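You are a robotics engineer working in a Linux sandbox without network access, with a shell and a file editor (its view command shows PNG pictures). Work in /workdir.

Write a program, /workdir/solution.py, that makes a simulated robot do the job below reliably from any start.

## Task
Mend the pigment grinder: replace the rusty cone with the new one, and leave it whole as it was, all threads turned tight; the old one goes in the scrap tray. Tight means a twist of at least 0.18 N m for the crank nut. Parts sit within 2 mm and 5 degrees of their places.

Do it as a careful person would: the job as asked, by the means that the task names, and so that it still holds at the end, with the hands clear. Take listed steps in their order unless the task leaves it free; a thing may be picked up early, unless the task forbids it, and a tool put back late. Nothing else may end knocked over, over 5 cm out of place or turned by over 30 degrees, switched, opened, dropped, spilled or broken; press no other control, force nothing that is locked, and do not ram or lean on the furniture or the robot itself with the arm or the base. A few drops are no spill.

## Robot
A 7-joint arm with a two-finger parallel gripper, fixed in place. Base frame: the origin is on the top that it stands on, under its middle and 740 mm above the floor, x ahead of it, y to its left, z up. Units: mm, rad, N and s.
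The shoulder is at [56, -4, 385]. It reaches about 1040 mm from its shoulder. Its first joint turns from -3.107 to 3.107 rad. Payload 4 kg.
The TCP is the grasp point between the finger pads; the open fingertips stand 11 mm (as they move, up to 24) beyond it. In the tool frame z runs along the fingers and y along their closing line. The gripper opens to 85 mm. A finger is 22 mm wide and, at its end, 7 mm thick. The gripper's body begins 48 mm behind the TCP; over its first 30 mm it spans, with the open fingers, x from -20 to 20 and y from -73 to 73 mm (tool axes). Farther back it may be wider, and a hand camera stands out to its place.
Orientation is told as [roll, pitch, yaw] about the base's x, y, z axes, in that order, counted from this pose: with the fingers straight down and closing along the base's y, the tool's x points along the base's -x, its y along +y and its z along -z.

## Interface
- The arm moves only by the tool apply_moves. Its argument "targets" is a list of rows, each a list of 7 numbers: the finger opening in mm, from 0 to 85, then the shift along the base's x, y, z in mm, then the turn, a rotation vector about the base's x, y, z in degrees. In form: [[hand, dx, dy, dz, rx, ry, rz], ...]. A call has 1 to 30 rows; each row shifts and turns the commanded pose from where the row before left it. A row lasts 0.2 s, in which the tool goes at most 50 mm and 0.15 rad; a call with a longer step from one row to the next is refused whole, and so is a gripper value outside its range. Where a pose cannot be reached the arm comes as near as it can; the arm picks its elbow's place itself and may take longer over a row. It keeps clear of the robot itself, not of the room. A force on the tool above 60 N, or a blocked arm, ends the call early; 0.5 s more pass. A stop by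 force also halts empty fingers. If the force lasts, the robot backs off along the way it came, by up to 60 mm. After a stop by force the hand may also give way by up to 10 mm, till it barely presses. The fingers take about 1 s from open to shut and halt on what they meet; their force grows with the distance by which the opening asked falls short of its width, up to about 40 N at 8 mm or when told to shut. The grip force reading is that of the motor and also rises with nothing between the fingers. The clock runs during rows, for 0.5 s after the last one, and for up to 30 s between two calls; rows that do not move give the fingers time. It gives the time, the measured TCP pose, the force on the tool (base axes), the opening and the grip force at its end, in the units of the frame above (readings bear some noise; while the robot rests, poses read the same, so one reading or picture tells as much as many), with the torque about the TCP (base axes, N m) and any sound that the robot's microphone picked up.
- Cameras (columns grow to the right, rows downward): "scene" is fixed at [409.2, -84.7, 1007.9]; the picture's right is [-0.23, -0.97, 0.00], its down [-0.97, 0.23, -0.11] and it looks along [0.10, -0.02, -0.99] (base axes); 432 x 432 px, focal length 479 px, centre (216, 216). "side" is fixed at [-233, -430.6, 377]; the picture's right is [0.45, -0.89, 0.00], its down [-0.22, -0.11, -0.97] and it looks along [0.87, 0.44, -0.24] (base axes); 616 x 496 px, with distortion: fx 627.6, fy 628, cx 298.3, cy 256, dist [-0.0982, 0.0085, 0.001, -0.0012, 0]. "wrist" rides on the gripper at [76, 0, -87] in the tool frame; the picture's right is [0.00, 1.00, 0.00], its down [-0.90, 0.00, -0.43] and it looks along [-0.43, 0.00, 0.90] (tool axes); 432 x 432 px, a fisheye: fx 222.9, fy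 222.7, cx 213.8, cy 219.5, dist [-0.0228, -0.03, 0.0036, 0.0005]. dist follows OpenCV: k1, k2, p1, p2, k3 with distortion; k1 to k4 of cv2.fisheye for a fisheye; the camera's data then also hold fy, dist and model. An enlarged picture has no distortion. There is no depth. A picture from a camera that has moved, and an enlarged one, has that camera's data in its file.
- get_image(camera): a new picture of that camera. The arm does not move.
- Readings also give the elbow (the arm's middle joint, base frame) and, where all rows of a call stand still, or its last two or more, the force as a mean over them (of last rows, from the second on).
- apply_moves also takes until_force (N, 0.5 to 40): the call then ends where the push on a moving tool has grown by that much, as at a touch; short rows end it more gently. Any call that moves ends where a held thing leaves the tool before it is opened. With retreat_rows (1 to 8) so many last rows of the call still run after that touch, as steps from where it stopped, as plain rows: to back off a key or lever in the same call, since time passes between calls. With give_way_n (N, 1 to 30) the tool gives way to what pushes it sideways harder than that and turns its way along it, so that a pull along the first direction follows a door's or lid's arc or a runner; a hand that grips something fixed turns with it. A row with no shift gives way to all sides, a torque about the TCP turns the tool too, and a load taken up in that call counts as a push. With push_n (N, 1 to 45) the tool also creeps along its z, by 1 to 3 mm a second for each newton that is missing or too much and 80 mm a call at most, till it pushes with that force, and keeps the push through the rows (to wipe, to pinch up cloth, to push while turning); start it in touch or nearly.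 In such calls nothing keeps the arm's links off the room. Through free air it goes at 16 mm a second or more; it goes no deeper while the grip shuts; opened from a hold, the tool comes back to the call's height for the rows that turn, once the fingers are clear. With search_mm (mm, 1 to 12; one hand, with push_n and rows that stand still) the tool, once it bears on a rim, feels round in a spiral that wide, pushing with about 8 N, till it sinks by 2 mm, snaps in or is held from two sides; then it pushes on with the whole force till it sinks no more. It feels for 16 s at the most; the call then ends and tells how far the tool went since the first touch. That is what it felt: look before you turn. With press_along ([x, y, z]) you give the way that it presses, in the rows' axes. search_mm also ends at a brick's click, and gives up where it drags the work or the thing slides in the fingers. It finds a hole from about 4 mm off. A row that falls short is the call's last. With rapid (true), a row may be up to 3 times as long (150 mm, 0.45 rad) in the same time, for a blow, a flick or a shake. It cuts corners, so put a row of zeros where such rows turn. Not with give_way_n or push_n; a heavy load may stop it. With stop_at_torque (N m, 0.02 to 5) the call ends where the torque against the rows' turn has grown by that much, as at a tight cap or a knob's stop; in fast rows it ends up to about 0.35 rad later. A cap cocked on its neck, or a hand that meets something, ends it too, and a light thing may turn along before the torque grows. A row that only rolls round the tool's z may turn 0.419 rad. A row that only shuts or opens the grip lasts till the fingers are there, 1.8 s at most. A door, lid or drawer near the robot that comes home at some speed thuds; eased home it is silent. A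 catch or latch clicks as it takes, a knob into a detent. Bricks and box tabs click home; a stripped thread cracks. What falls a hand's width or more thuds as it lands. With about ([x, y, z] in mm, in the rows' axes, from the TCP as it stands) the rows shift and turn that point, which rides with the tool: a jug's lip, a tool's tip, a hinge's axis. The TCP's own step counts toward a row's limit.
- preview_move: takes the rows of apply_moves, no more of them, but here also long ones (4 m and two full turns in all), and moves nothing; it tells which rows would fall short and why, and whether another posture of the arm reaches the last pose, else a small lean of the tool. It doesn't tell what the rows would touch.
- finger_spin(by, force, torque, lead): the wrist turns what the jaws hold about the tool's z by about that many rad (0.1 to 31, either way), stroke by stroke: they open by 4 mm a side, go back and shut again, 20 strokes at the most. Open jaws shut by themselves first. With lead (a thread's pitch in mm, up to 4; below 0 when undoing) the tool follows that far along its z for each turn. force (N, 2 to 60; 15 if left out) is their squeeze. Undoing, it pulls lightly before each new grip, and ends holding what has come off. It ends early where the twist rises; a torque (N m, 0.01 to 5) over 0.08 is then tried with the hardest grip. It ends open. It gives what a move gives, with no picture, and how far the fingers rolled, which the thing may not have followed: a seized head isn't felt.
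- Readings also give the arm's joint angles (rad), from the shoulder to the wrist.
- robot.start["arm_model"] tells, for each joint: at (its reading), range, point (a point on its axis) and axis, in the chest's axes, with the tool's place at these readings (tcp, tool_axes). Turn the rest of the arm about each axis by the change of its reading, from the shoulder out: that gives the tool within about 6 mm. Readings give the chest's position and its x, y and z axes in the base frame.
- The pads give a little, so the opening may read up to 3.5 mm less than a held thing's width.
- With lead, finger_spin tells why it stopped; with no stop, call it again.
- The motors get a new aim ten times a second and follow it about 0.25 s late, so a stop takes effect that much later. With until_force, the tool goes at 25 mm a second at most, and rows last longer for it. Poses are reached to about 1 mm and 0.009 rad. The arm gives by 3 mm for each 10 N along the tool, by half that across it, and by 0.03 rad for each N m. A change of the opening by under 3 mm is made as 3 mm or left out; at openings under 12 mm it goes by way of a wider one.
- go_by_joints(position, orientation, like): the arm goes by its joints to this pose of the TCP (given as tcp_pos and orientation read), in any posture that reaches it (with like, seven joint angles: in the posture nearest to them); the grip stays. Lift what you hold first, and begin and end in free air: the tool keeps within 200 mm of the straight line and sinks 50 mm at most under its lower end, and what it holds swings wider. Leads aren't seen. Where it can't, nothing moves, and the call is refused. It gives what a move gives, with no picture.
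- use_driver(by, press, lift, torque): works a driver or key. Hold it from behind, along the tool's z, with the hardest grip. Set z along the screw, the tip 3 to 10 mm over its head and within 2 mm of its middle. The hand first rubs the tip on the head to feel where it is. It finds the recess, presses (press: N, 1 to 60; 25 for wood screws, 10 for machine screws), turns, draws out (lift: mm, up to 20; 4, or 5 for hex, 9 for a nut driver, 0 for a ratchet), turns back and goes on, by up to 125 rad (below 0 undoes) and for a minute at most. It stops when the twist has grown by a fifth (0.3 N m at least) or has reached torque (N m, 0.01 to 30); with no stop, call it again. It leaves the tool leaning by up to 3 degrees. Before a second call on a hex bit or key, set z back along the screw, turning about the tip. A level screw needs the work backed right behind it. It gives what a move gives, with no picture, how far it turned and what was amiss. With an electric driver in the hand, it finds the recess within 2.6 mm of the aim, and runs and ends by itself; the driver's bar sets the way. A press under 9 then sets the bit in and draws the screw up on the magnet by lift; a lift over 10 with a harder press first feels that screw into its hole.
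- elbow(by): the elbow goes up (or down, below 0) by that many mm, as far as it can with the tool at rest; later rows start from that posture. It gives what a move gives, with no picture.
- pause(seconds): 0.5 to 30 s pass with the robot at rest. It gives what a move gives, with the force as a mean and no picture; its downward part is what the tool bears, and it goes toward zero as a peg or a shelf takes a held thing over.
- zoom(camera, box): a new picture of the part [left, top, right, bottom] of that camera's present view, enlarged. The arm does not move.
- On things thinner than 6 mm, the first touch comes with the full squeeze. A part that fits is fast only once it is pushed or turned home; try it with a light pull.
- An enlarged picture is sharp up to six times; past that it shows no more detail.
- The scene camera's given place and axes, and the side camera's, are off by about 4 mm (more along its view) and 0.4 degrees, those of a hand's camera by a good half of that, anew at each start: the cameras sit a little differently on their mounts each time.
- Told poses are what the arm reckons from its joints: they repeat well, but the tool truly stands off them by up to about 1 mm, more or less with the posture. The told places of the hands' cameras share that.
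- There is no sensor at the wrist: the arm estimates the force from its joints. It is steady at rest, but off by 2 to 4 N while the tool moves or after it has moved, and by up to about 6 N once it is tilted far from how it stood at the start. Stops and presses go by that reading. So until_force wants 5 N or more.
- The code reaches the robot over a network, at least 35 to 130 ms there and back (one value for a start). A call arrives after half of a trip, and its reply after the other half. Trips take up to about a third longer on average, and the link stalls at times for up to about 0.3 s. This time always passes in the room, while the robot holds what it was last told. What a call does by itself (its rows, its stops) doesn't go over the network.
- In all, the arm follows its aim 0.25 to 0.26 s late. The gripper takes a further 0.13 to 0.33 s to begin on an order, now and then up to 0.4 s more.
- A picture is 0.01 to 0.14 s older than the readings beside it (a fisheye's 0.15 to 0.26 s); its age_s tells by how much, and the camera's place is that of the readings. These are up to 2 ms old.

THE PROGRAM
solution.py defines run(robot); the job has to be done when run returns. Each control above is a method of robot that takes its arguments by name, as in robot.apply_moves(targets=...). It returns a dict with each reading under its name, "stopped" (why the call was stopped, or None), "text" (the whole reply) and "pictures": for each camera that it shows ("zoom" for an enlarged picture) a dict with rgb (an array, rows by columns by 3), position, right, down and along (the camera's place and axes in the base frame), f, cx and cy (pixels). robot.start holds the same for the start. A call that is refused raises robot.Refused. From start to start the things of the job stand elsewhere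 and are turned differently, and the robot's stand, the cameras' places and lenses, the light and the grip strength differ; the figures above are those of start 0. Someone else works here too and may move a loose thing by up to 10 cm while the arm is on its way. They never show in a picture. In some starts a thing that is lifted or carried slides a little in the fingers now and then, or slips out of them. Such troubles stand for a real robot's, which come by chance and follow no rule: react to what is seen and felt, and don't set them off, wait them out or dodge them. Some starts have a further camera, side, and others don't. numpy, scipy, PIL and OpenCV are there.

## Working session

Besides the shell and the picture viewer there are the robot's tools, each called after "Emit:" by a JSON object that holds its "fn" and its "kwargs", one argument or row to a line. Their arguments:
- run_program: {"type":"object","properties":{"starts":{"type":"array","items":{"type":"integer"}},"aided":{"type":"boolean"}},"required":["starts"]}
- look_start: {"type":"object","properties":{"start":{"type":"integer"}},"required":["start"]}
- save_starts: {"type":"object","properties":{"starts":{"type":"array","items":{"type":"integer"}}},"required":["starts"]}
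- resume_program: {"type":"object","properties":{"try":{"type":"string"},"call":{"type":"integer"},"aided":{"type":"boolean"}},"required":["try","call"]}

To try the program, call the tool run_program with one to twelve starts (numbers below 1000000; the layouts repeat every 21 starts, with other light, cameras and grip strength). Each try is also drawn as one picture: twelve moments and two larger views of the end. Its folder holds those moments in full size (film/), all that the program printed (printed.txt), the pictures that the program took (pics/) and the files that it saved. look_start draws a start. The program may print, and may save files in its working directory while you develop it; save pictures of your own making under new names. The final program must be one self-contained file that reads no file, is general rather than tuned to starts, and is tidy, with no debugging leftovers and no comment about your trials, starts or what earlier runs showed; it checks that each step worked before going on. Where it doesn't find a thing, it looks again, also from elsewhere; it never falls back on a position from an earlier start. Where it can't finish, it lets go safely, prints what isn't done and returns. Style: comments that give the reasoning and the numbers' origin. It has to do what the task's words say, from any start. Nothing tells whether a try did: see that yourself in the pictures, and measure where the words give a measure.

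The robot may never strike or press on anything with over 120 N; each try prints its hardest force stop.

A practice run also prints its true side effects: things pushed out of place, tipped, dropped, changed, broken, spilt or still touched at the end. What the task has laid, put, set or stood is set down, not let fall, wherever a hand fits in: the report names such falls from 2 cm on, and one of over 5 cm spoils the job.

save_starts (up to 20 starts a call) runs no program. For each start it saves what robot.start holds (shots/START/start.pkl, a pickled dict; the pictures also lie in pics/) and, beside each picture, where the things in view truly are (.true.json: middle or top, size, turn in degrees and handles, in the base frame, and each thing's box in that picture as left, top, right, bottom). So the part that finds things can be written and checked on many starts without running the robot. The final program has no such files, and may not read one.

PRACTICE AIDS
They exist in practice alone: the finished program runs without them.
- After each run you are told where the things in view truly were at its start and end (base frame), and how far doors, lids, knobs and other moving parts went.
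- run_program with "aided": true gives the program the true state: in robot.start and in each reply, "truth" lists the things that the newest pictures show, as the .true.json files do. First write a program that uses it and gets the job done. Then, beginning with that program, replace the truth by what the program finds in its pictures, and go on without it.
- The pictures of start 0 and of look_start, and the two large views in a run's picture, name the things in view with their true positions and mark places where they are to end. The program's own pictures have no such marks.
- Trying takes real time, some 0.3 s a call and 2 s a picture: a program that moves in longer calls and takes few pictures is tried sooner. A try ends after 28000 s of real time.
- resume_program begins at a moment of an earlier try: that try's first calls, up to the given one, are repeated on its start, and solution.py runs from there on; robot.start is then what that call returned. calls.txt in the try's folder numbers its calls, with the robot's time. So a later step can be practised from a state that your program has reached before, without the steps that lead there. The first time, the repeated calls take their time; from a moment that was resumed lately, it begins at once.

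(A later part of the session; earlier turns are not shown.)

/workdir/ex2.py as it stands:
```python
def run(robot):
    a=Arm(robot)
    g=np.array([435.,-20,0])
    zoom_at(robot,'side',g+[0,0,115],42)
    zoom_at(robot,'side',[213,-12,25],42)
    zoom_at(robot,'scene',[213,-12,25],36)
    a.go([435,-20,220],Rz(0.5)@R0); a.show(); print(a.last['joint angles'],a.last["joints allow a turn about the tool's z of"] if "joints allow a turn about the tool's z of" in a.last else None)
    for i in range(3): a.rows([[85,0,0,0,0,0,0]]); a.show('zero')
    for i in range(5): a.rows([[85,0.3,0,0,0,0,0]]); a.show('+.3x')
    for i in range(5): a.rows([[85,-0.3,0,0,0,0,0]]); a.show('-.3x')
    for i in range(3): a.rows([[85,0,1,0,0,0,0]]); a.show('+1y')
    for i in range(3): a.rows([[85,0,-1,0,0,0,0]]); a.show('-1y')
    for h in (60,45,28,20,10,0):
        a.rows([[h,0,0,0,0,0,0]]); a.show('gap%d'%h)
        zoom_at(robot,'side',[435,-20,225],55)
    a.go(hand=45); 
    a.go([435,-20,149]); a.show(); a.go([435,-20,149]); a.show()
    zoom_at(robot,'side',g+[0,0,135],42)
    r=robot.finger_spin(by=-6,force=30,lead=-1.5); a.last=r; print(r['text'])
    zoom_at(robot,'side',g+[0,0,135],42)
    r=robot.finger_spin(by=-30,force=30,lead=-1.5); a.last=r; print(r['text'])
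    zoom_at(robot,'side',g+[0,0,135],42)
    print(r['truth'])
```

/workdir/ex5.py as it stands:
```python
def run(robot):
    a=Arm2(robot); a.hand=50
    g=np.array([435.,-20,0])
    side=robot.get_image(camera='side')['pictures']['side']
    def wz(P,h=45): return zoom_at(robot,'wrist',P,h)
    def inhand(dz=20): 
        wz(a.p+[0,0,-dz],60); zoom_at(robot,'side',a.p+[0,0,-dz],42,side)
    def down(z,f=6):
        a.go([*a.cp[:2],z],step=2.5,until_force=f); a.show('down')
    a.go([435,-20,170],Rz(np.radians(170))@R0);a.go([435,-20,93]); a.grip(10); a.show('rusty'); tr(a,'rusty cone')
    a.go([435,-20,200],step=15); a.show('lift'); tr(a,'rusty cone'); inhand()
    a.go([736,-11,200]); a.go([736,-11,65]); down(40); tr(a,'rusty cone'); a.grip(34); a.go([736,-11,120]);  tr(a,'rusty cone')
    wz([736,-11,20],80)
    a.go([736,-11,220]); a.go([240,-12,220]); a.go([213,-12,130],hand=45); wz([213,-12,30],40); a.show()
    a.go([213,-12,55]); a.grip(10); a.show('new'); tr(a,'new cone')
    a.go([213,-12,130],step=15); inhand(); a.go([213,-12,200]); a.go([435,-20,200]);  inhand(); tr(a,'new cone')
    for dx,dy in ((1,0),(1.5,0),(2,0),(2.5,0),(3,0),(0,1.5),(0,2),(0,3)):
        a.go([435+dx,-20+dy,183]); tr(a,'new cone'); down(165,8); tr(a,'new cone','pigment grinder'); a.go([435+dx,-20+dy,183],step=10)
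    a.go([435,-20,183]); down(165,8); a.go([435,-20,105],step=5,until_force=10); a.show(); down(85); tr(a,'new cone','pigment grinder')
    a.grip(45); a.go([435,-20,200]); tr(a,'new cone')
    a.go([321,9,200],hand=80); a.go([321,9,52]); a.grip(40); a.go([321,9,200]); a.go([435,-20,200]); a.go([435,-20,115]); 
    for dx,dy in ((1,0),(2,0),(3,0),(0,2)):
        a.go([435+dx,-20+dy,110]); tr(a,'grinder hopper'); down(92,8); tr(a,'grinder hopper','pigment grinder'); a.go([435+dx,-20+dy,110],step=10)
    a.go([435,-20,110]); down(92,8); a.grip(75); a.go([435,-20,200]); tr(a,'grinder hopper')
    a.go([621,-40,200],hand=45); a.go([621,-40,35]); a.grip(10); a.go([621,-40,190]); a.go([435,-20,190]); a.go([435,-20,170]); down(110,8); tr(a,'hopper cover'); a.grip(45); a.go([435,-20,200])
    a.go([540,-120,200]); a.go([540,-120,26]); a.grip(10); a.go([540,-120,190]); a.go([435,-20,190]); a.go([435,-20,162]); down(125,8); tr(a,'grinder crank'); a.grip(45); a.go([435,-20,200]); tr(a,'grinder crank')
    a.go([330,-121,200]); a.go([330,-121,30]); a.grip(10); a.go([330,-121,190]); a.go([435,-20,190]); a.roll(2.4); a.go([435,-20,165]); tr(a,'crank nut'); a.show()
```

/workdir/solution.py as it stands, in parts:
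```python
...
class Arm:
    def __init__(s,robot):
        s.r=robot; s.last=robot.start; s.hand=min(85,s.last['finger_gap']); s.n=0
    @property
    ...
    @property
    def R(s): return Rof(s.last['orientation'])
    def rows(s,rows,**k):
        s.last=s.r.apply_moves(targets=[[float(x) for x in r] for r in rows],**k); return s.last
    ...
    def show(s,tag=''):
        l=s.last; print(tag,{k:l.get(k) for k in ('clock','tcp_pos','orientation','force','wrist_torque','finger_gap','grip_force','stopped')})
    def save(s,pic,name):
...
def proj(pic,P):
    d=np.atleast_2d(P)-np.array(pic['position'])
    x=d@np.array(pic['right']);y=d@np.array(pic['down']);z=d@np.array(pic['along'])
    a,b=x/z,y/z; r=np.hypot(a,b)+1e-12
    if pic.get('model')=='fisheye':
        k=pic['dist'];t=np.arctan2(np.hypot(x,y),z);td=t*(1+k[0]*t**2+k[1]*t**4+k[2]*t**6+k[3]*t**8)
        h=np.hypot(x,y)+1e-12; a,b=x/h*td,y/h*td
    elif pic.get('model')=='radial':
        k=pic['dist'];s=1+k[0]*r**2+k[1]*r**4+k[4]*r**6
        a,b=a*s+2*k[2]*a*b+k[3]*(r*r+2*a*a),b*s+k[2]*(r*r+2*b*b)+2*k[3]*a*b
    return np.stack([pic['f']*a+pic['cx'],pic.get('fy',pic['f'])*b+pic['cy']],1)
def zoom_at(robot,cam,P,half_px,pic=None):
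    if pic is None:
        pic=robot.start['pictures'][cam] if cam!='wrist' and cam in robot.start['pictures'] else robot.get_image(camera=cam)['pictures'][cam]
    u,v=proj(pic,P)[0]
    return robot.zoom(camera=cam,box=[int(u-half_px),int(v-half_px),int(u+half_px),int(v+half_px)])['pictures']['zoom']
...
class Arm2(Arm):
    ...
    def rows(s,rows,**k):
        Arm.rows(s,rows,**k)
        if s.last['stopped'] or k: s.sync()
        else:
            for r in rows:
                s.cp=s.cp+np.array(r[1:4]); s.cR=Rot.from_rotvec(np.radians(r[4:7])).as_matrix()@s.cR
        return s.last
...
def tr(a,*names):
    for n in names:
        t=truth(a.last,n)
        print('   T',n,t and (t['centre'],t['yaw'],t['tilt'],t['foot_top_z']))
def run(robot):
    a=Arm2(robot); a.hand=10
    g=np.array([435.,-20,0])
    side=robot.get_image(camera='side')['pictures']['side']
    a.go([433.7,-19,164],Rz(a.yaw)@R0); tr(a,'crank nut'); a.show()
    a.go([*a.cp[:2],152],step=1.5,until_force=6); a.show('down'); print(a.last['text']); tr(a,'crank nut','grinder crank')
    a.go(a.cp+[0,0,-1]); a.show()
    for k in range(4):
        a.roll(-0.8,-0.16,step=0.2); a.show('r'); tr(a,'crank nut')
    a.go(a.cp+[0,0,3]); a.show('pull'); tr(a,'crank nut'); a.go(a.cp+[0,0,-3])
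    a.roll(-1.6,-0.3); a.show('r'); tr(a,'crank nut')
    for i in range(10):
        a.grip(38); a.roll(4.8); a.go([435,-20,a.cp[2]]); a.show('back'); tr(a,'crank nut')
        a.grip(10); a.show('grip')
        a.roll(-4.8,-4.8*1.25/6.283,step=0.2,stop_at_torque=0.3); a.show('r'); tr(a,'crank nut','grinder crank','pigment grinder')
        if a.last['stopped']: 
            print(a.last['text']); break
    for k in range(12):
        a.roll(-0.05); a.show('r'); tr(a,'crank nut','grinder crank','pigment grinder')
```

View /workdir/pics/a.png

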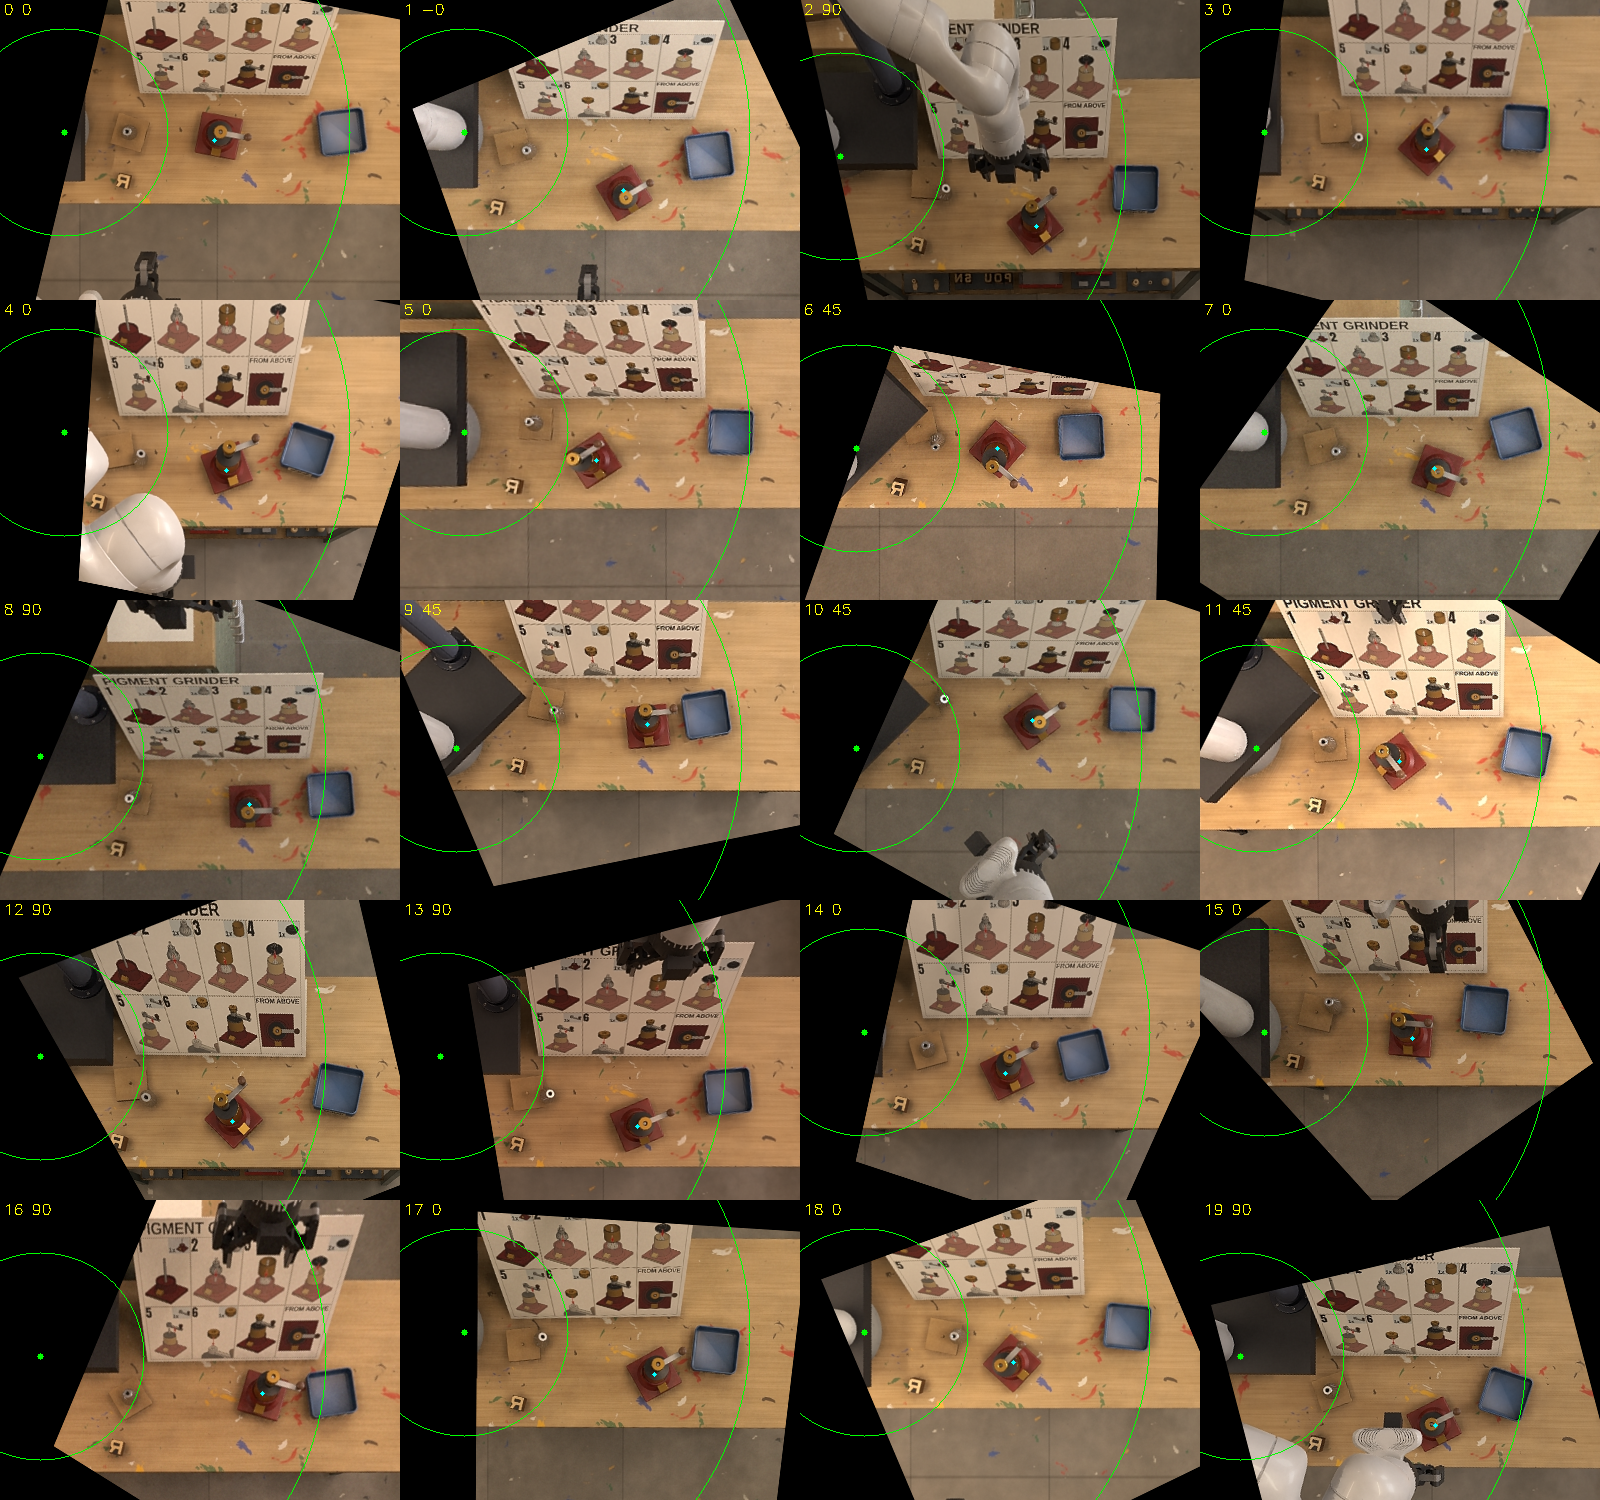

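```bash
cd /workdir; cat > aided1.py <<'E'
import numpy as np, cv2, pickle
from scipy.spatial.transform import Rotation as Rot
UP=np.array([0,0,1.])
AX=np.array([60.,0,385])
def wrap(a): return (a+np.pi)%(2*np.pi)-np.pi
def rot(v): return Rot.from_rotvec(v).as_matrix()
def az(p): return np.arctan2(p[1]-AX[1],p[0]-AX[0])
def frame(h,tilt=(0,0,0)): return rot(tilt)@rot(h*UP)@np.diag([1.,-1,-1])
def split(R):
    z=-R[:,2]; c=np.cross(UP,z); s=np.linalg.norm(c); t=c/max(s,1e-9)*np.arctan2(s,z[2])
    x=rot(-t)@R[:,0]; return np.arctan2(x[1],x[0]),t
def lean(p):
    r=np.hypot(p[0]-AX[0],p[1]-AX[1]); a=az(p)
    d=np.clip(r,258,700)-r
    return np.arcsin(d/310)*np.array([-np.sin(a),np.cos(a),0])
def proj(pic,P):
    d=np.atleast_2d(P)-np.array(pic['position'])
    x=d@np.array(pic['right']);y=d@np.array(pic['down']);z=d@np.array(pic['along'])
    a,b=x/z,y/z
    if pic.get('model')=='fisheye':
        k=pic['dist'];h=np.hypot(x,y)+1e-12;t=np.arctan2(h,z);td=t*(1+k[0]*t**2+k[1]*t**4+k[2]*t**6+k[3]*t**8)
        a,b=x/h*td,y/h*td
    return np.stack([pic['f']*a+pic['cx'],pic.get('fy',pic['f'])*b+pic['cy']],1)
class Lost(Exception): pass
class Arm:
    def __init__(s,robot):
        s.r=robot; s.T={}; s.take(robot.start); s.hand=85.; s.sync(); s.n=0; s.held=None
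        w=robot.start['pictures']['wrist']; s.w=dict(w); s.w.pop('rgb')
        s.w['position']=s.R.T@(w['position']-s.p)
        for k in ('right','down','along'): s.w[k]=s.R.T@w[k]
    def note(s,rep):
        for t in rep.get('truth',[]):
            o=s.T.get(t['name']); s.T[t['name']]=t
            if o and 'centre' in t and t['name']!=getattr(s,'held',None) and np.linalg.norm(np.subtract(o['centre'],t['centre']))>2.5:
                print('!! MOVED',rep.get('clock'),t['name'],o['centre'],o.get('yaw'),'->',t['centre'],t.get('yaw'),t.get('tilt'),'tcp',s.p)
    def take(s,rep):
        s.last=rep; s.p=np.array(rep['tcp_pos'],float); s.R=Rot.from_euler('xyz',rep['orientation']).as_matrix()@np.diag([-1.,1,-1])
        s.F=np.array(rep['force']); s.gap=rep['finger_gap']; s.note(rep)
        extra=[l for l in rep['text'].split('\n') if not l.startswith(('clock','tcp_pos','orientation','force','mean force','wrist_t','finger_gap','grip_f','joint','elbow','chest')) and 'changed by as much' not in l]
        if extra: print('   ##',rep['clock'],extra)
    def sync(s): s.cp=s.p.copy(); s.cR=s.R.copy()
    def path(s,poses,**k):
        while poses:
            part,poses=poses[:30],poses[30:]; rows=[]
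            for p,R in part:
                rows.append([float(s.hand),*map(float,p-s.cp),*map(float,np.degrees(Rot.from_matrix(R@s.cR.T).as_rotvec()))]); s.cp,s.cR=p,R
            s.take(s.r.apply_moves(targets=rows,**k))
            if s.held: s.watch()
            if s.last['stopped'] or 'push_n' in k:
                s.sync(); 
                if s.last['stopped']: return False
            elif np.linalg.norm(s.p-s.cp)>6: print('short',s.p,s.cp); s.sync(); return False
        return True
    def watch(s):
        t=s.T[s.held]; rel=s.R.T@(np.array(t['centre'])-s.p)
        if s.rel is None: s.rel=rel; s.rel0=rel
        if np.linalg.norm(rel-s.rel)>1.8: print('!! SLID',s.last['clock'],s.held,np.round(s.rel,1),'->',np.round(rel,1),'tilt',t['tilt'],'yaw',t['yaw'],'gap',s.gap,'tcp',s.p,t['centre']); s.rel=rel
    def go(s,p=None,h=None,tilt=None,hand=None,step=45,**k):
        if hand is not None: s.hand=hand
        p=s.cp if p is None else np.array(p,float); h0,t0=split(s.cR)
        q7=s.last['joint angles'][6]; h0=az(s.cp)+q7+wrap(h0-az(s.cp)-q7) if abs(wrap(h0-az(s.cp)))>2.3 else az(s.cp)+wrap(h0-az(s.cp))
        h=h0 if h is None else az(p)+wrap(h-az(p)); tilt=t0 if tilt is None else np.array(tilt,float)
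        n=int(max(1,np.ceil(np.linalg.norm(p-s.cp)/step),np.ceil((abs(h-h0)+np.linalg.norm(tilt-t0))/0.14)))
        return s.path([(s.cp+(p-s.cp)*f,frame(h0+(h-h0)*f,t0+(tilt-t0)*f)) for f in np.arange(1,n+1)/n],**k)
    def roll(s,ang,dz=0,step=0.4,**k):
        n=int(np.ceil(abs(ang)/step))
        return s.path([(s.cp+UP*dz*f,rot(UP*ang*f)@s.cR) for f in np.arange(1,n+1)/n],**k)
    def grip(s,h): s.hand=h; s.path([(s.cp,s.cR)])
    def show(s,tag=''):
        l=s.last; print(tag,*[l.get(k) for k in ("clock","tcp_pos","force")],l['wrist_torque'][2],l['finger_gap'],'S' if l['stopped'] else '',np.round(l['joint angles'],1)[[2,3,6]])
    def keep(s,rep,cam,tag):
        s.note(rep); pic=rep['pictures'][cam]; s.n+=1
        ok,png=cv2.imencode('.png',pic['rgb'])
        pickle.dump(dict(pic,rgb=png,p=s.p,R=s.R,gap=s.gap,truth=dict(s.T),held=s.held),open(f'd{s.n:03d}_{tag}.pkl','wb'))
    def look(s,P,rad,tag):
        q=s.R.T@(np.array(P,float)-s.p); u,v=proj(s.w,q)[0]; h=max(36,s.w['f']*np.arctan(rad/np.linalg.norm(q-s.w['position'])))
        u,v=np.clip([u,v],h,432-h)
        s.keep(s.r.zoom(camera='wrist',box=[int(u-h),int(v-h),int(u+h),int(v+h)]),'zoom',tag)
    def tr(s,n): t=s.T[n]; print('   T',n,t['centre'],t['yaw'],t['tilt'],t['foot_top_z'])
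# height, grip height (TCP over the part's foot), width, seat, open
PARTS={'crank nut':(17,29,28,120,48),'grinder crank':(30,25,23,106,48),'hopper cover':(22,35,22,84,48),'grinder hopper':(44,48,56,46,80),'rusty cone':(34,47,22,46,48),'new cone':(34,47,22,46,48)}
def foot(a,n):
    t=a.T[n]; c=np.array(t['centre']); c[2]-=PARTS[n][0]/2
    if n=='grinder crank': y=np.radians(t['yaw']); c-=29.2*np.array([np.cos(y),np.sin(y),0])
    return c
def hold(a,n): a.held=n; a.rel=None; a.watch()
def pick(a,n,top=200):
    H,gz,w,seat,op=PARTS[n]
    for k in range(4):
        c=foot(a,n); t=a.T[n]
        if t['tilt']>30 or c[2]<-20: 
            a.tr(n); a.go([*c[:2],230],az(c),lean(c)); a.look([*c[:2],10],150,'wide'); a.look([*c[:2],10],50,'lying'); raise Lost(n)
        h=np.radians(t['yaw']) if n=='grinder crank' else az(c)
        tl=lean(c); ax=UP
        if t['tilt']>8 and n=='new cone' and 'spares board' in a.T:
            b=a.T['spares board']; d=rot(-UP*np.radians(b['yaw']))@(c-b['centre']); d[2]=0; i=np.argmax(abs(d)); e=np.zeros(3); e[i]=np.sign(d[i]); e=rot(UP*np.radians(b['yaw']))@e
            ax=UP*np.cos(np.radians(t['tilt']))+e*np.sin(np.radians(t['tilt'])); c=np.array(t['centre'])-ax*17; tl=np.cross(UP,e)*np.radians(t['tilt']); print('tilted',ax,tl,lean(c))
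        R=frame(h,tl); G=c+ax*(gz-18)-R[:,2]*18
        a.go([*a.cp[:2],max(a.cp[2],top)]); a.go([*(G-R[:,2]*120)[:2],max(top,G[2]+60)],h,tl,hand=op); a.look(c+UP*H/2,130,'far_'+n.split()[-1])
        a.go(G-R[:,2]*(65 if c[2]<30 else max(45,165-G[2]))); a.look(c+UP*H/2,60 if 'crank' in n.split()[-1] else 42,'near_'+n.split()[-1])
        if np.linalg.norm(foot(a,n)[:2]-(c[:2] if ax is UP else foot(a,n)[:2]))>3: continue
        a.go(G-R[:,2]*25); a.go(G,step=6,until_force=12); a.grip(w-12); a.show('pick '+n)
        if abs(a.gap-w)<3: hold(a,n); a.ax=a.R.T@ax; a.off=a.R.T@(c-a.p); return
        a.grip(op); a.go(G-R[:,2]*65)
    raise Lost(n)
def inhand(a,tag): a.look(a.p+a.R@a.off+UP*PARTS[a.held][0]/2,50,tag+'_'+a.held.split()[-1])
def check(a):
    if a.gap<PARTS[a.held][2]-5 or np.linalg.norm(a.rel-a.rel0)>25:
        n=a.held; a.held=None; a.take(a.r.pause(seconds=2)); print('!! DROPPED'); a.tr(n); return False
    return True
def put(a,n,P,h,top,seat=False):
    def tgt(z,R): return np.array([P[0],P[1],z])-R@(a.off+(a.rel-a.rel0))
    R=frame(h); ax=R@a.ax; c=np.cross(ax,UP); tl=c/max(1e-9,np.linalg.norm(c))*np.arcsin(np.linalg.norm(c)) if seat or n!='rusty cone' else lean(P); R=frame(h,tl)
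    a.go([*a.cp[:2],max(a.cp[2],tgt(top,R)[2])],step=25)
    if not check(a): return False
    inhand(a,'lifted')
    a.go(tgt(top,R),h,tl)
    if not check(a): return False
    if seat:
        inhand(a,'over'); a.go(tgt(134,R)); a.tr(n)
        if n=='crank nut': return check(a)
        ok=a.go(tgt(118,R),step=2.5,until_force=7); a.show('enter')
        if not ok:
            a.path([(a.cp,a.cR)]*3,push_n=10,search_mm=4); a.show('search'); a.tr(n); P=a.p+a.R@a.off; P[2]=PARTS[n][3]
        a.go(tgt(P[2]+10,R),step=5,until_force=10)
    else: a.go(tgt(P[2]+14,R))
    if not check(a): return False
    a.go(tgt(P[2]-6,R),step=2.5,until_force=7); a.show('put '+n); 
    if not check(a): return False
    a.grip(PARTS[n][4]); a.held=None; a.tr(n); a.go(a.cp-a.cR[:,2]*(60 if not seat else 165-a.cp[2])); a.look(np.array(P)+UP*PARTS[n][0]/2,60,'laid_'+n.split()[-1]); return True
def spots(a,G):
    L=a.T['grinder leaflet']; y=np.radians(L['yaw']); u=np.array([np.cos(y),np.sin(y)]); v=np.array([-u[1],u[0]]); f=np.array(L['centre'][:2])@v-96
    X=np.stack(np.meshgrid(np.arange(-300,800,5.),np.arange(-400,800,5.)),-1).reshape(-1,2); r=np.hypot(*(X-AX[:2]).T)
    m=np.minimum.reduce([f-20-X@v,X@v-(f-280)+5,(r-265)*5+50,(690-r)*5+50,X@u-100])
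    for n,rad in (('pigment grinder',72),('scrap',75),('new cone',60),('letter r block',25),('spares board',55)):
        if n in a.T: t=a.T[n]; m=np.minimum(m,np.hypot(*(X-t.get('centre',t.get('top'))[:2]).T)-rad)
    out={}
    for n in ('grinder crank','grinder hopper','hopper cover','crank nut'):
        s=np.minimum(m,62)-0.03*np.hypot(*(X-G[:2]).T); i=np.argmax(s); out[n]=np.array([*X[i],0]); print('spot',n,X[i],m[i]); m=np.minimum(m,np.hypot(*(X-X[i]).T)-(42 if n=='grinder crank' else 30))
    return out
def run(robot):
    a=Arm(robot)
    try: job(a)
    except Lost as e: print('LOST',e)
def job(a):
    robot=a.r; G=np.array([*a.T['pigment grinder']['centre'][:2],0.]); yaw0=a.T['grinder crank']['yaw']
    a.go([*a.cp[:2],340],tilt=[0,0,0]); o=np.array([np.cos(az(G)),np.sin(az(G)),0])
    a.go(G-o*30+UP*340,az(G),lean(G-o*30)); a.take(robot.elbow(by=300)); a.sync(); a.show('survey')
    a.keep(robot.get_image(camera='wrist'),'wrist','survey')
    for r in (200,420,640): a.look(AX*[1,1,0]+o*r,170,'scan')
    G=np.array([*a.T['pigment grinder']['centre'][:2],0.])
    a.go(G+UP*220,az(G),[0,0,0]); a.look(G+UP*120,80,'cal')
    for t in (0,1.6,-1.6):
        a.go(G+UP*175,az(G)+t,[0,0,0]); a.look(G+UP*125,45,'cal')
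    G=np.array([*a.T['pigment grinder']['centre'][:2],0.]); S=spots(a,G)
    n='crank nut'; a.go(G+UP*175,az(G)-2.0,hand=44); a.go(G+UP*149); z=149; tot=0
    for i in range(16):
        a.grip(16); a.roll(4.0,4*1.25/6.283); tot+=4; z+=4*1.25/6.283; a.show('undo')
        if tot>38:
            z0=a.p[2]; a.go(G+UP*(z+3)); a.show('pull'); a.tr(n)
            if a.p[2]-z0>1.6: break
            a.go(G+UP*z)
        a.grip(36); a.roll(-4.0); a.go(G+UP*z,tilt=[0,0,0]) if np.linalg.norm(a.cp-G-UP*z)>0.3 else 0
    hold(a,n); a.ax=a.R.T@UP; a.off=a.R.T@(foot(a,n)-a.p); inhand(a,'free')
    first=True
    for n in ('crank nut','grinder crank','hopper cover','grinder hopper','rusty cone'):
        for k in range(4):
            if not first: pick(a,n)
            first=False
            P=np.array(a.T['scrap']['top']) if n=='rusty cone' else S[n].copy()
            h=az(P)
            if n=='grinder crank':
                if 'grinder leaflet' in a.T: h=np.radians(a.T['grinder leaflet']['yaw'])
                P-=np.array([np.cos(h),np.sin(h),0])*29
            if put(a,n,P,h,145): break
        if n=='crank nut': a.take(robot.elbow(by=300)); a.sync()
    for n in ('new cone','grinder hopper','hopper cover','grinder crank','crank nut'):
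        for k in range(4):
            pick(a,n)
            G=np.array([*a.T['pigment grinder']['centre'][:2],0.])
            if put(a,n,G+UP*PARTS[n][3],np.radians(yaw0) if n=='grinder crank' else az(G)+(2.0 if n=='crank nut' else 0),150,True): break
    a.go(a.cp-UP*12,step=1.5,until_force=6); a.show('nut on'); a.tr(n); a.held=None
    a.go(a.cp-UP*1.5); a.roll(-4.0,-0.8); a.show('r'); a.tr(n); z=a.p[2]
    a.go(a.cp+UP*4); a.show('pull'); a.tr(n)
    for i in range(14):
        a.grip(36); a.go(G+UP*z,tilt=[0,0,0]); a.roll(wrap(az(G)+2.0-split(a.cR)[0]-2)+2); a.grip(16)
        ok=a.roll(-4.0,-0.8,step=0.25,stop_at_torque=0.3); z-=0.8; a.show('do'); a.tr(n)
        if not ok: break
    a.tr('grinder crank')
    for k in range(6): a.roll(-0.03); a.show('r'); a.tr(n)
    a.tr('grinder crank'); a.tr('pigment grinder')
    a.grip(44); a.go(G+UP*180); a.look(G+UP*120,80,'end'); a.go(G+UP*260)
E
cp aided1.py solution.py
```

```text
(no output)
```

Emit:
{"fn": "run_program", "kwargs": {
  "starts": [0,2],
  "aided": true
}}

```text
start 0: the program ran to its end; ended at 421 s after 279 calls; force stops 0; side effects: none; picture: runs/008_start0/film.png
truly, at the start (base frame, mm): pigment grinder middle [435.0, -20.0, 65.0], turned -11.0 degrees; new cone middle [213.0, -12.0, 25.0], turned -17.0 degrees; grinder hopper middle [435.0, -20.0, 68.0], turned -11.0 degrees; hopper cover middle [435.0, -20.0, 95.0], turned -11.0 degrees; grinder crank middle [464.0, -25.0, 121.0], turned -11.0 degrees; crank nut middle [435.0, -20.0, 128.0], turned -11.0 degrees; scrap top [736.0, -11.0, 4.0], turned 7.0 degrees; letter r block middle [200.0, -132.0, 12.0], turned -14.0 degrees
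truly, at the end (base frame, mm): pigment grinder middle [435.0, -20.0, 65.0], turned -11.0 degrees; new cone middle [435.0, -20.0, 63.0], turned -26.0 degrees; grinder hopper middle [435.0, -20.0, 68.0], turned -14.0 degrees; hopper cover middle [435.0, -20.0, 95.0], turned -11.0 degrees; grinder crank middle [464.0, -25.0, 121.0], turned -10.0 degrees; crank nut middle [435.0, -20.0, 128.0], turned 83.0 degrees; rusty cone middle [736.0, -10.0, 21.0], turned -9.0 degrees; scrap top [736.0, -11.0, 4.0], turned 7.0 degrees; grinder leaflet middle [450.0, 181.0, 133.0], turned -1.0 degrees; spares board middle [213.0, -12.0, 9.0], turned -17.0 degrees; letter r block middle [200.0, -132.0, 12.0], turned -14.0 degrees; scrap tray middle [736.0, -11.0, 13.0], turned 7.0 degrees
] -110.0 0 [127.0, 144.0]
pull 313.9 [434.8, -19.6, 156.3] [1.1, -0.8, -7.9] 0.15 27.5  [ 0.9  2.1 -1.2]
   T crank nut [435.0, -20.0, 135.0] -111.0 0 [127.0, 144.0]
do 324.9 [434.9, -19.6, 154.6] [-2.0, 2.4, 0.9] 0.15 27.2  [ 0.3  2.1 -1.7]
   T crank nut [435.0, -20.0, 134.0] 19.0 0 [126.0, 143.0]
do 335.8 [434.7, -19.5, 153.9] [0.0, -0.7, 1.6] 0.13 27.9  [ 0.2  2.1 -1.8]
   T crank nut [435.0, -20.0, 134.0] 150.0 0 [125.0, 142.0]
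do 347.0 [434.7, -20.0, 152.6] [-2.7, 1.4, 2.9] 0.19 27.2  [ 0.1  2.1 -1.9]
   T crank nut [435.0, -20.0, 133.0] -75.0 0 [124.0, 141.0]
do 357.8 [435.1, -19.4, 152.1] [-0.1, 0.4, 1.0] 0.08 27.5  [ 0.1  2.1 -1.9]
   T crank nut [435.0, -20.0, 132.0] 55.0 0 [123.0, 141.0]
do 368.9 [435.1, -19.2, 151.3] [-0.7, 0.6, -0.2] 0.13 27.9  [ 0.1  2.1 -1.9]
   T crank nut [435.0, -20.0, 131.0] -173.0 0 [123.0, 140.0]
do 380.0 [435.0, -19.2, 150.1] [-1.0, -0.1, 1.6] 0.12 27.2  [ 0.1  2.1 -1.9]
   T crank nut [435.0, -20.0, 130.0] -42.0 0 [122.0, 139.0]
do 391.0 [434.7, -19.3, 148.7] [1.1, 0.7, 0.5] 0.05 27.9  [ 0.1  2.1 -1.8]
   T crank nut [435.0, -20.0, 130.0] 88.0 0 [121.0, 138.0]
do 401.9 [434.7, -19.7, 147.9] [-1.2, 0.2, 0.4] 0.08 27.5  [ 0.2  2.1 -1.8]
   T crank nut [435.0, -20.0, 129.0] -139.0 0 [120.0, 137.0]
   ## 411.7 ['stopped in row 11: the torque grew by the amount asked; the commanded pose is now the measured one']
do 411.7 [434.9, -19.9, 146.7] [0.8, 1.3, 1.5] -0.2 27.2 S [-0.3  2.1 -0.7]
   T crank nut [435.0, -20.0, 128.0] 84.0 0 [120.0, 137.0]
   T grinder crank [464.0, -25.0, 121.0] -10.0 0 [106.0, 136.0]
r 412.5 [434.9, -19.9, 146.8] [1.3, -0.9, 2.5] 0.42 27.2  [-0.3  2.1 -0.7]
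   T crank nut [435.0, -20.0, 128.0] 84.0 0 [120.0, 137.0]
r 413.4 [434.9, -19.9, 146.7] [1.6, -0.4, 0.8] 0.41 27.2  [-0.3  2.1 -0.7]
   T crank nut [435.0, -20.0, 128.0] 84.0 0 [120.0, 137.0]
r 414.2 [434.9, -19.9, 146.7] [0.7, -0.4, 1.1] 0.51 27.2  [-0.3  2.1 -0.7]
   T crank nut [435.0, -20.0, 128.0] 84.0 0 [120.0, 137.0]
r 415.1 [434.9, -20.0, 146.7] [0.8, 0.4, 1.2] 0.64 27.2  [-0.3  2.1 -0.7]
   T crank nut [435.0, -20.0, 128.0] 84.0 0 [120.0, 137.0]
r 415.9 [434.9, -20.0, 146.7] [-0.4, -0.6, 0.1] 0.56 27.5  [-0.3  2.1 -0.7]
   T crank nut [435.0, -20.0, 128.0] 83.0 0 [120.0, 137.0]
r 416.8 [434.9, -20.0, 146.7] [-0.1, -0.1, 0.1] 0.52 27.5  [-0.3  2.1 -0.8]
   T crank nut [435.0, -20.0, 128.0] 83.0 0 [120.0, 137.0]
   T grinder crank [464.0, -25.0, 121.0] -10.0 0 [106.0, 136.0]
   T pigment grinder [435.0, -20.0, 65.0] -11.0 0 [0.0, 129.0]

start 2: the program ran to its end; ended at 408 s after 274 calls; force stops 0; side effects: none; picture: runs/008_start2/film.png
truly, at the start (base frame, mm): pigment grinder middle [236.0, 490.0, 65.0], turned 128.0 degrees; new cone middle [153.0, 269.0, 23.0], turned 107.0 degrees; grinder hopper middle [236.0, 490.0, 68.0], turned 128.0 degrees; hopper cover middle [236.0, 490.0, 95.0], turned 128.0 degrees; grinder crank middle [218.0, 513.0, 121.0], turned 128.0 degrees; crank nut middle [236.0, 490.0, 128.0], turned 128.0 degrees; scrap top [149.0, 738.0, 4.0], turned 88.0 degrees; grinder leaflet middle [-32.0, 460.0, 133.0], turned 90.0 degrees; letter r block middle [282.0, 200.0, 12.0], turned 76.0 degrees; spares board middle [124.0, 223.0, 9.0], turned 86.0 degrees; scrap tray middle [149.0, 738.0, 13.0], turned 88.0 degrees
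truly, at the end (base frame, mm): pigment grinder middle [236.0, 490.0, 65.0], turned 128.0 degrees; new cone middle [236.0, 490.0, 63.0], turned 93.0 degrees; grinder hopper middle [236.0, 489.0, 68.0], turned 125.0 degrees; hopper cover middle [236.0, 490.0, 95.0], turned 138.0 degrees; grinder crank middle [217.0, 513.0, 120.0], turned 128.0 degrees; crank nut middle [236.0, 490.0, 129.0], turned 105.0 degrees; rusty cone middle [148.0, 735.0, 21.0], turned 151.0 degrees; scrap top [149.0, 738.0, 4.0], turned 88.0 degrees; grinder leaflet middle [-32.0, 460.0, 133.0], turned 90.0 degrees; scrap tray middle [149.0, 738.0, 13.0], turned 88.0 degrees; letter r block middle [282.0, 200.0, 12.0], turned 76.0 degrees; spares board middle [124.0, 223.0, 9.0], turned 86.0 degrees; white flat box right back ear middle [185.0, 499.0, -168.0], turned to 0.0 degrees (shut 90.0, open 0.0); white flat box right side middle [185.0, 397.0, -168.0], turned to 0.0 degrees (shut 90.0, open 0.0); white flat box right lid wing middle [174.0, 600.0, -168.0], turned to 0.0 degrees (shut 90.0, open 0.0)
truly, parts that move: white flat box right back ear turns from 90 (shut) to 0 (open) degrees: 0 at the start, 0 to 0 on the way, 0 at the end; white flat box right side turns from 90 (shut) to 0 (open) degrees: 0 at the start, 0 to 0 on the way, 0 at the end; white flat box right lid wing turns from 90 (shut) to 0 (open) degrees: 0 at the start, 0 to 0 on the way, 0 at the end; white flat box back wall turns from 90 (shut) to 0 (open) degrees: -0 at the start, -0 to -0 on the way, -0 at the end; white flat box right front ear turns from 90 (shut) to 0 (open) degrees: -0 at the start, -0 to -0 on the way, -0 at the end; white flat box front wall turns from 90 (shut) to 0 (open) degrees: -0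 at the start, -0 to -0 on the way, -0 at the end; white flat box inner wall turns from 90 (shut) to 0 (open) degrees: -0 at the start, -0 to -0 on the way, -0 at the end; white flat box lid turns from 90 (shut) to 0 (open) degrees: 0 at the start, 0 to 0 on the way, 0 at the end
0, 144.0]
r 303.5 [235.6, 489.8, 156.8] [-0.1, -0.3, 2.3] 0.05 27.2  [ 0.9  1.6 -1.3]
   T crank nut [236.0, 490.0, 135.0] 28.0 0 [127.0, 144.0]
pull 304.2 [235.5, 489.8, 156.8] [0.8, 1.8, -4.3] 0.01 27.2  [ 0.9  1.6 -1.3]
   T crank nut [236.0, 490.0, 135.0] 28.0 0 [127.0, 144.0]
do 316.6 [236.1, 489.3, 155.3] [0.7, -3.2, 0.4] -0.07 27.6  [ 0.4  1.6 -1.7]
   T crank nut [236.0, 490.0, 134.0] 158.0 0 [126.0, 143.0]
do 328.8 [236.2, 489.2, 154.9] [0.2, -2.9, -0.4] 0.15 28.0  [ 0.4  1.6 -1.7]
   T crank nut [236.0, 490.0, 134.0] -71.0 0 [125.0, 142.0]
do 340.9 [236.7, 489.1, 154.1] [2.3, -2.9, -1.3] 0.06 27.2  [ 0.4  1.6 -1.7]
   T crank nut [236.0, 490.0, 133.0] 60.0 0 [124.0, 141.0]
do 355.0 [236.4, 489.3, 153.0] [1.3, -2.8, -0.8] 0.02 27.6  [ 0.4  1.6 -1.7]
   T crank nut [236.0, 490.0, 132.0] -170.0 0 [123.0, 141.0]
do 366.5 [236.3, 489.1, 151.2] [1.1, -2.4, -0.3] 0.02 28.0  [ 0.3  1.6 -1.7]
   T crank nut [236.0, 490.0, 131.0] -40.0 0 [123.0, 140.0]
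do 377.5 [236.4, 489.1, 150.5] [2.0, -1.7, -1.4] 0.01 27.2  [ 0.4  1.6 -1.7]
   T crank nut [236.0, 490.0, 130.0] 91.0 0 [122.0, 139.0]
do 390.5 [236.1, 489.4, 149.6] [0.8, -1.8, -1.5] 0.18 28.0  [ 0.4  1.6 -1.7]
   T crank nut [236.0, 490.0, 130.0] -139.0 0 [121.0, 138.0]
   ## 399.6 ['stopped in row 9: the torque grew by the amount asked; the commanded pose is now the measured one']
do 399.6 [236.1, 489.9, 149.2] [0.1, 0.2, -1.1] 0.03 27.6 S [-0.2  1.6 -0. ]
   T crank nut [236.0, 490.0, 129.0] 115.0 0 [121.0, 138.0]
   T grinder crank [217.0, 513.0, 120.0] 128.0 2 [104.0, 137.0]
r 400.4 [236.1, 489.9, 149.2] [0.4, 0.6, -1.3] -0.06 27.6  [-0.2  1.6 -0.1]
   T crank nut [236.0, 490.0, 129.0] 113.0 0 [121.0, 138.0]
r 401.1 [236.2, 489.9, 149.2] [0.0, 0.9, -1.4] 0.01 27.6  [-0.2  1.6 -0.1]
   T crank nut [236.0, 490.0, 129.0] 111.0 0 [121.0, 138.0]
r 401.8 [236.2, 489.9, 149.2] [-0.4, 1.0, -0.9] -0.07 27.6  [-0.2  1.6 -0.1]
   T crank nut [236.0, 490.0, 129.0] 110.0 0 [121.0, 138.0]
r 402.6 [236.2, 489.9, 149.2] [-0.3, 1.3, -0.9] 0.01 27.6  [-0.2  1.6 -0.1]
   T crank nut [236.0, 490.0, 129.0] 108.0 0 [121.0, 138.0]
r 403.4 [236.2, 489.9, 149.1] [-0.7, 1.3, -0.6] -0.02 27.6  [-0.2  1.6 -0.1]
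   T crank nut [236.0, 490.0, 129.0] 106.0 0 [121.0, 138.0]
r 404.1 [236.2, 489.9, 149.1] [-0.7, 1.7, -0.9] 0.03 27.6  [-0.2  1.6 -0.2]
   T crank nut [236.0, 490.0, 129.0] 105.0 0 [121.0, 138.0]
   T grinder crank [217.0, 513.0, 120.0] 128.0 2 [104.0, 137.0]
   T pigment grinder [236.0, 490.0, 65.0] 128.0 0 [0.0, 129.0]
```

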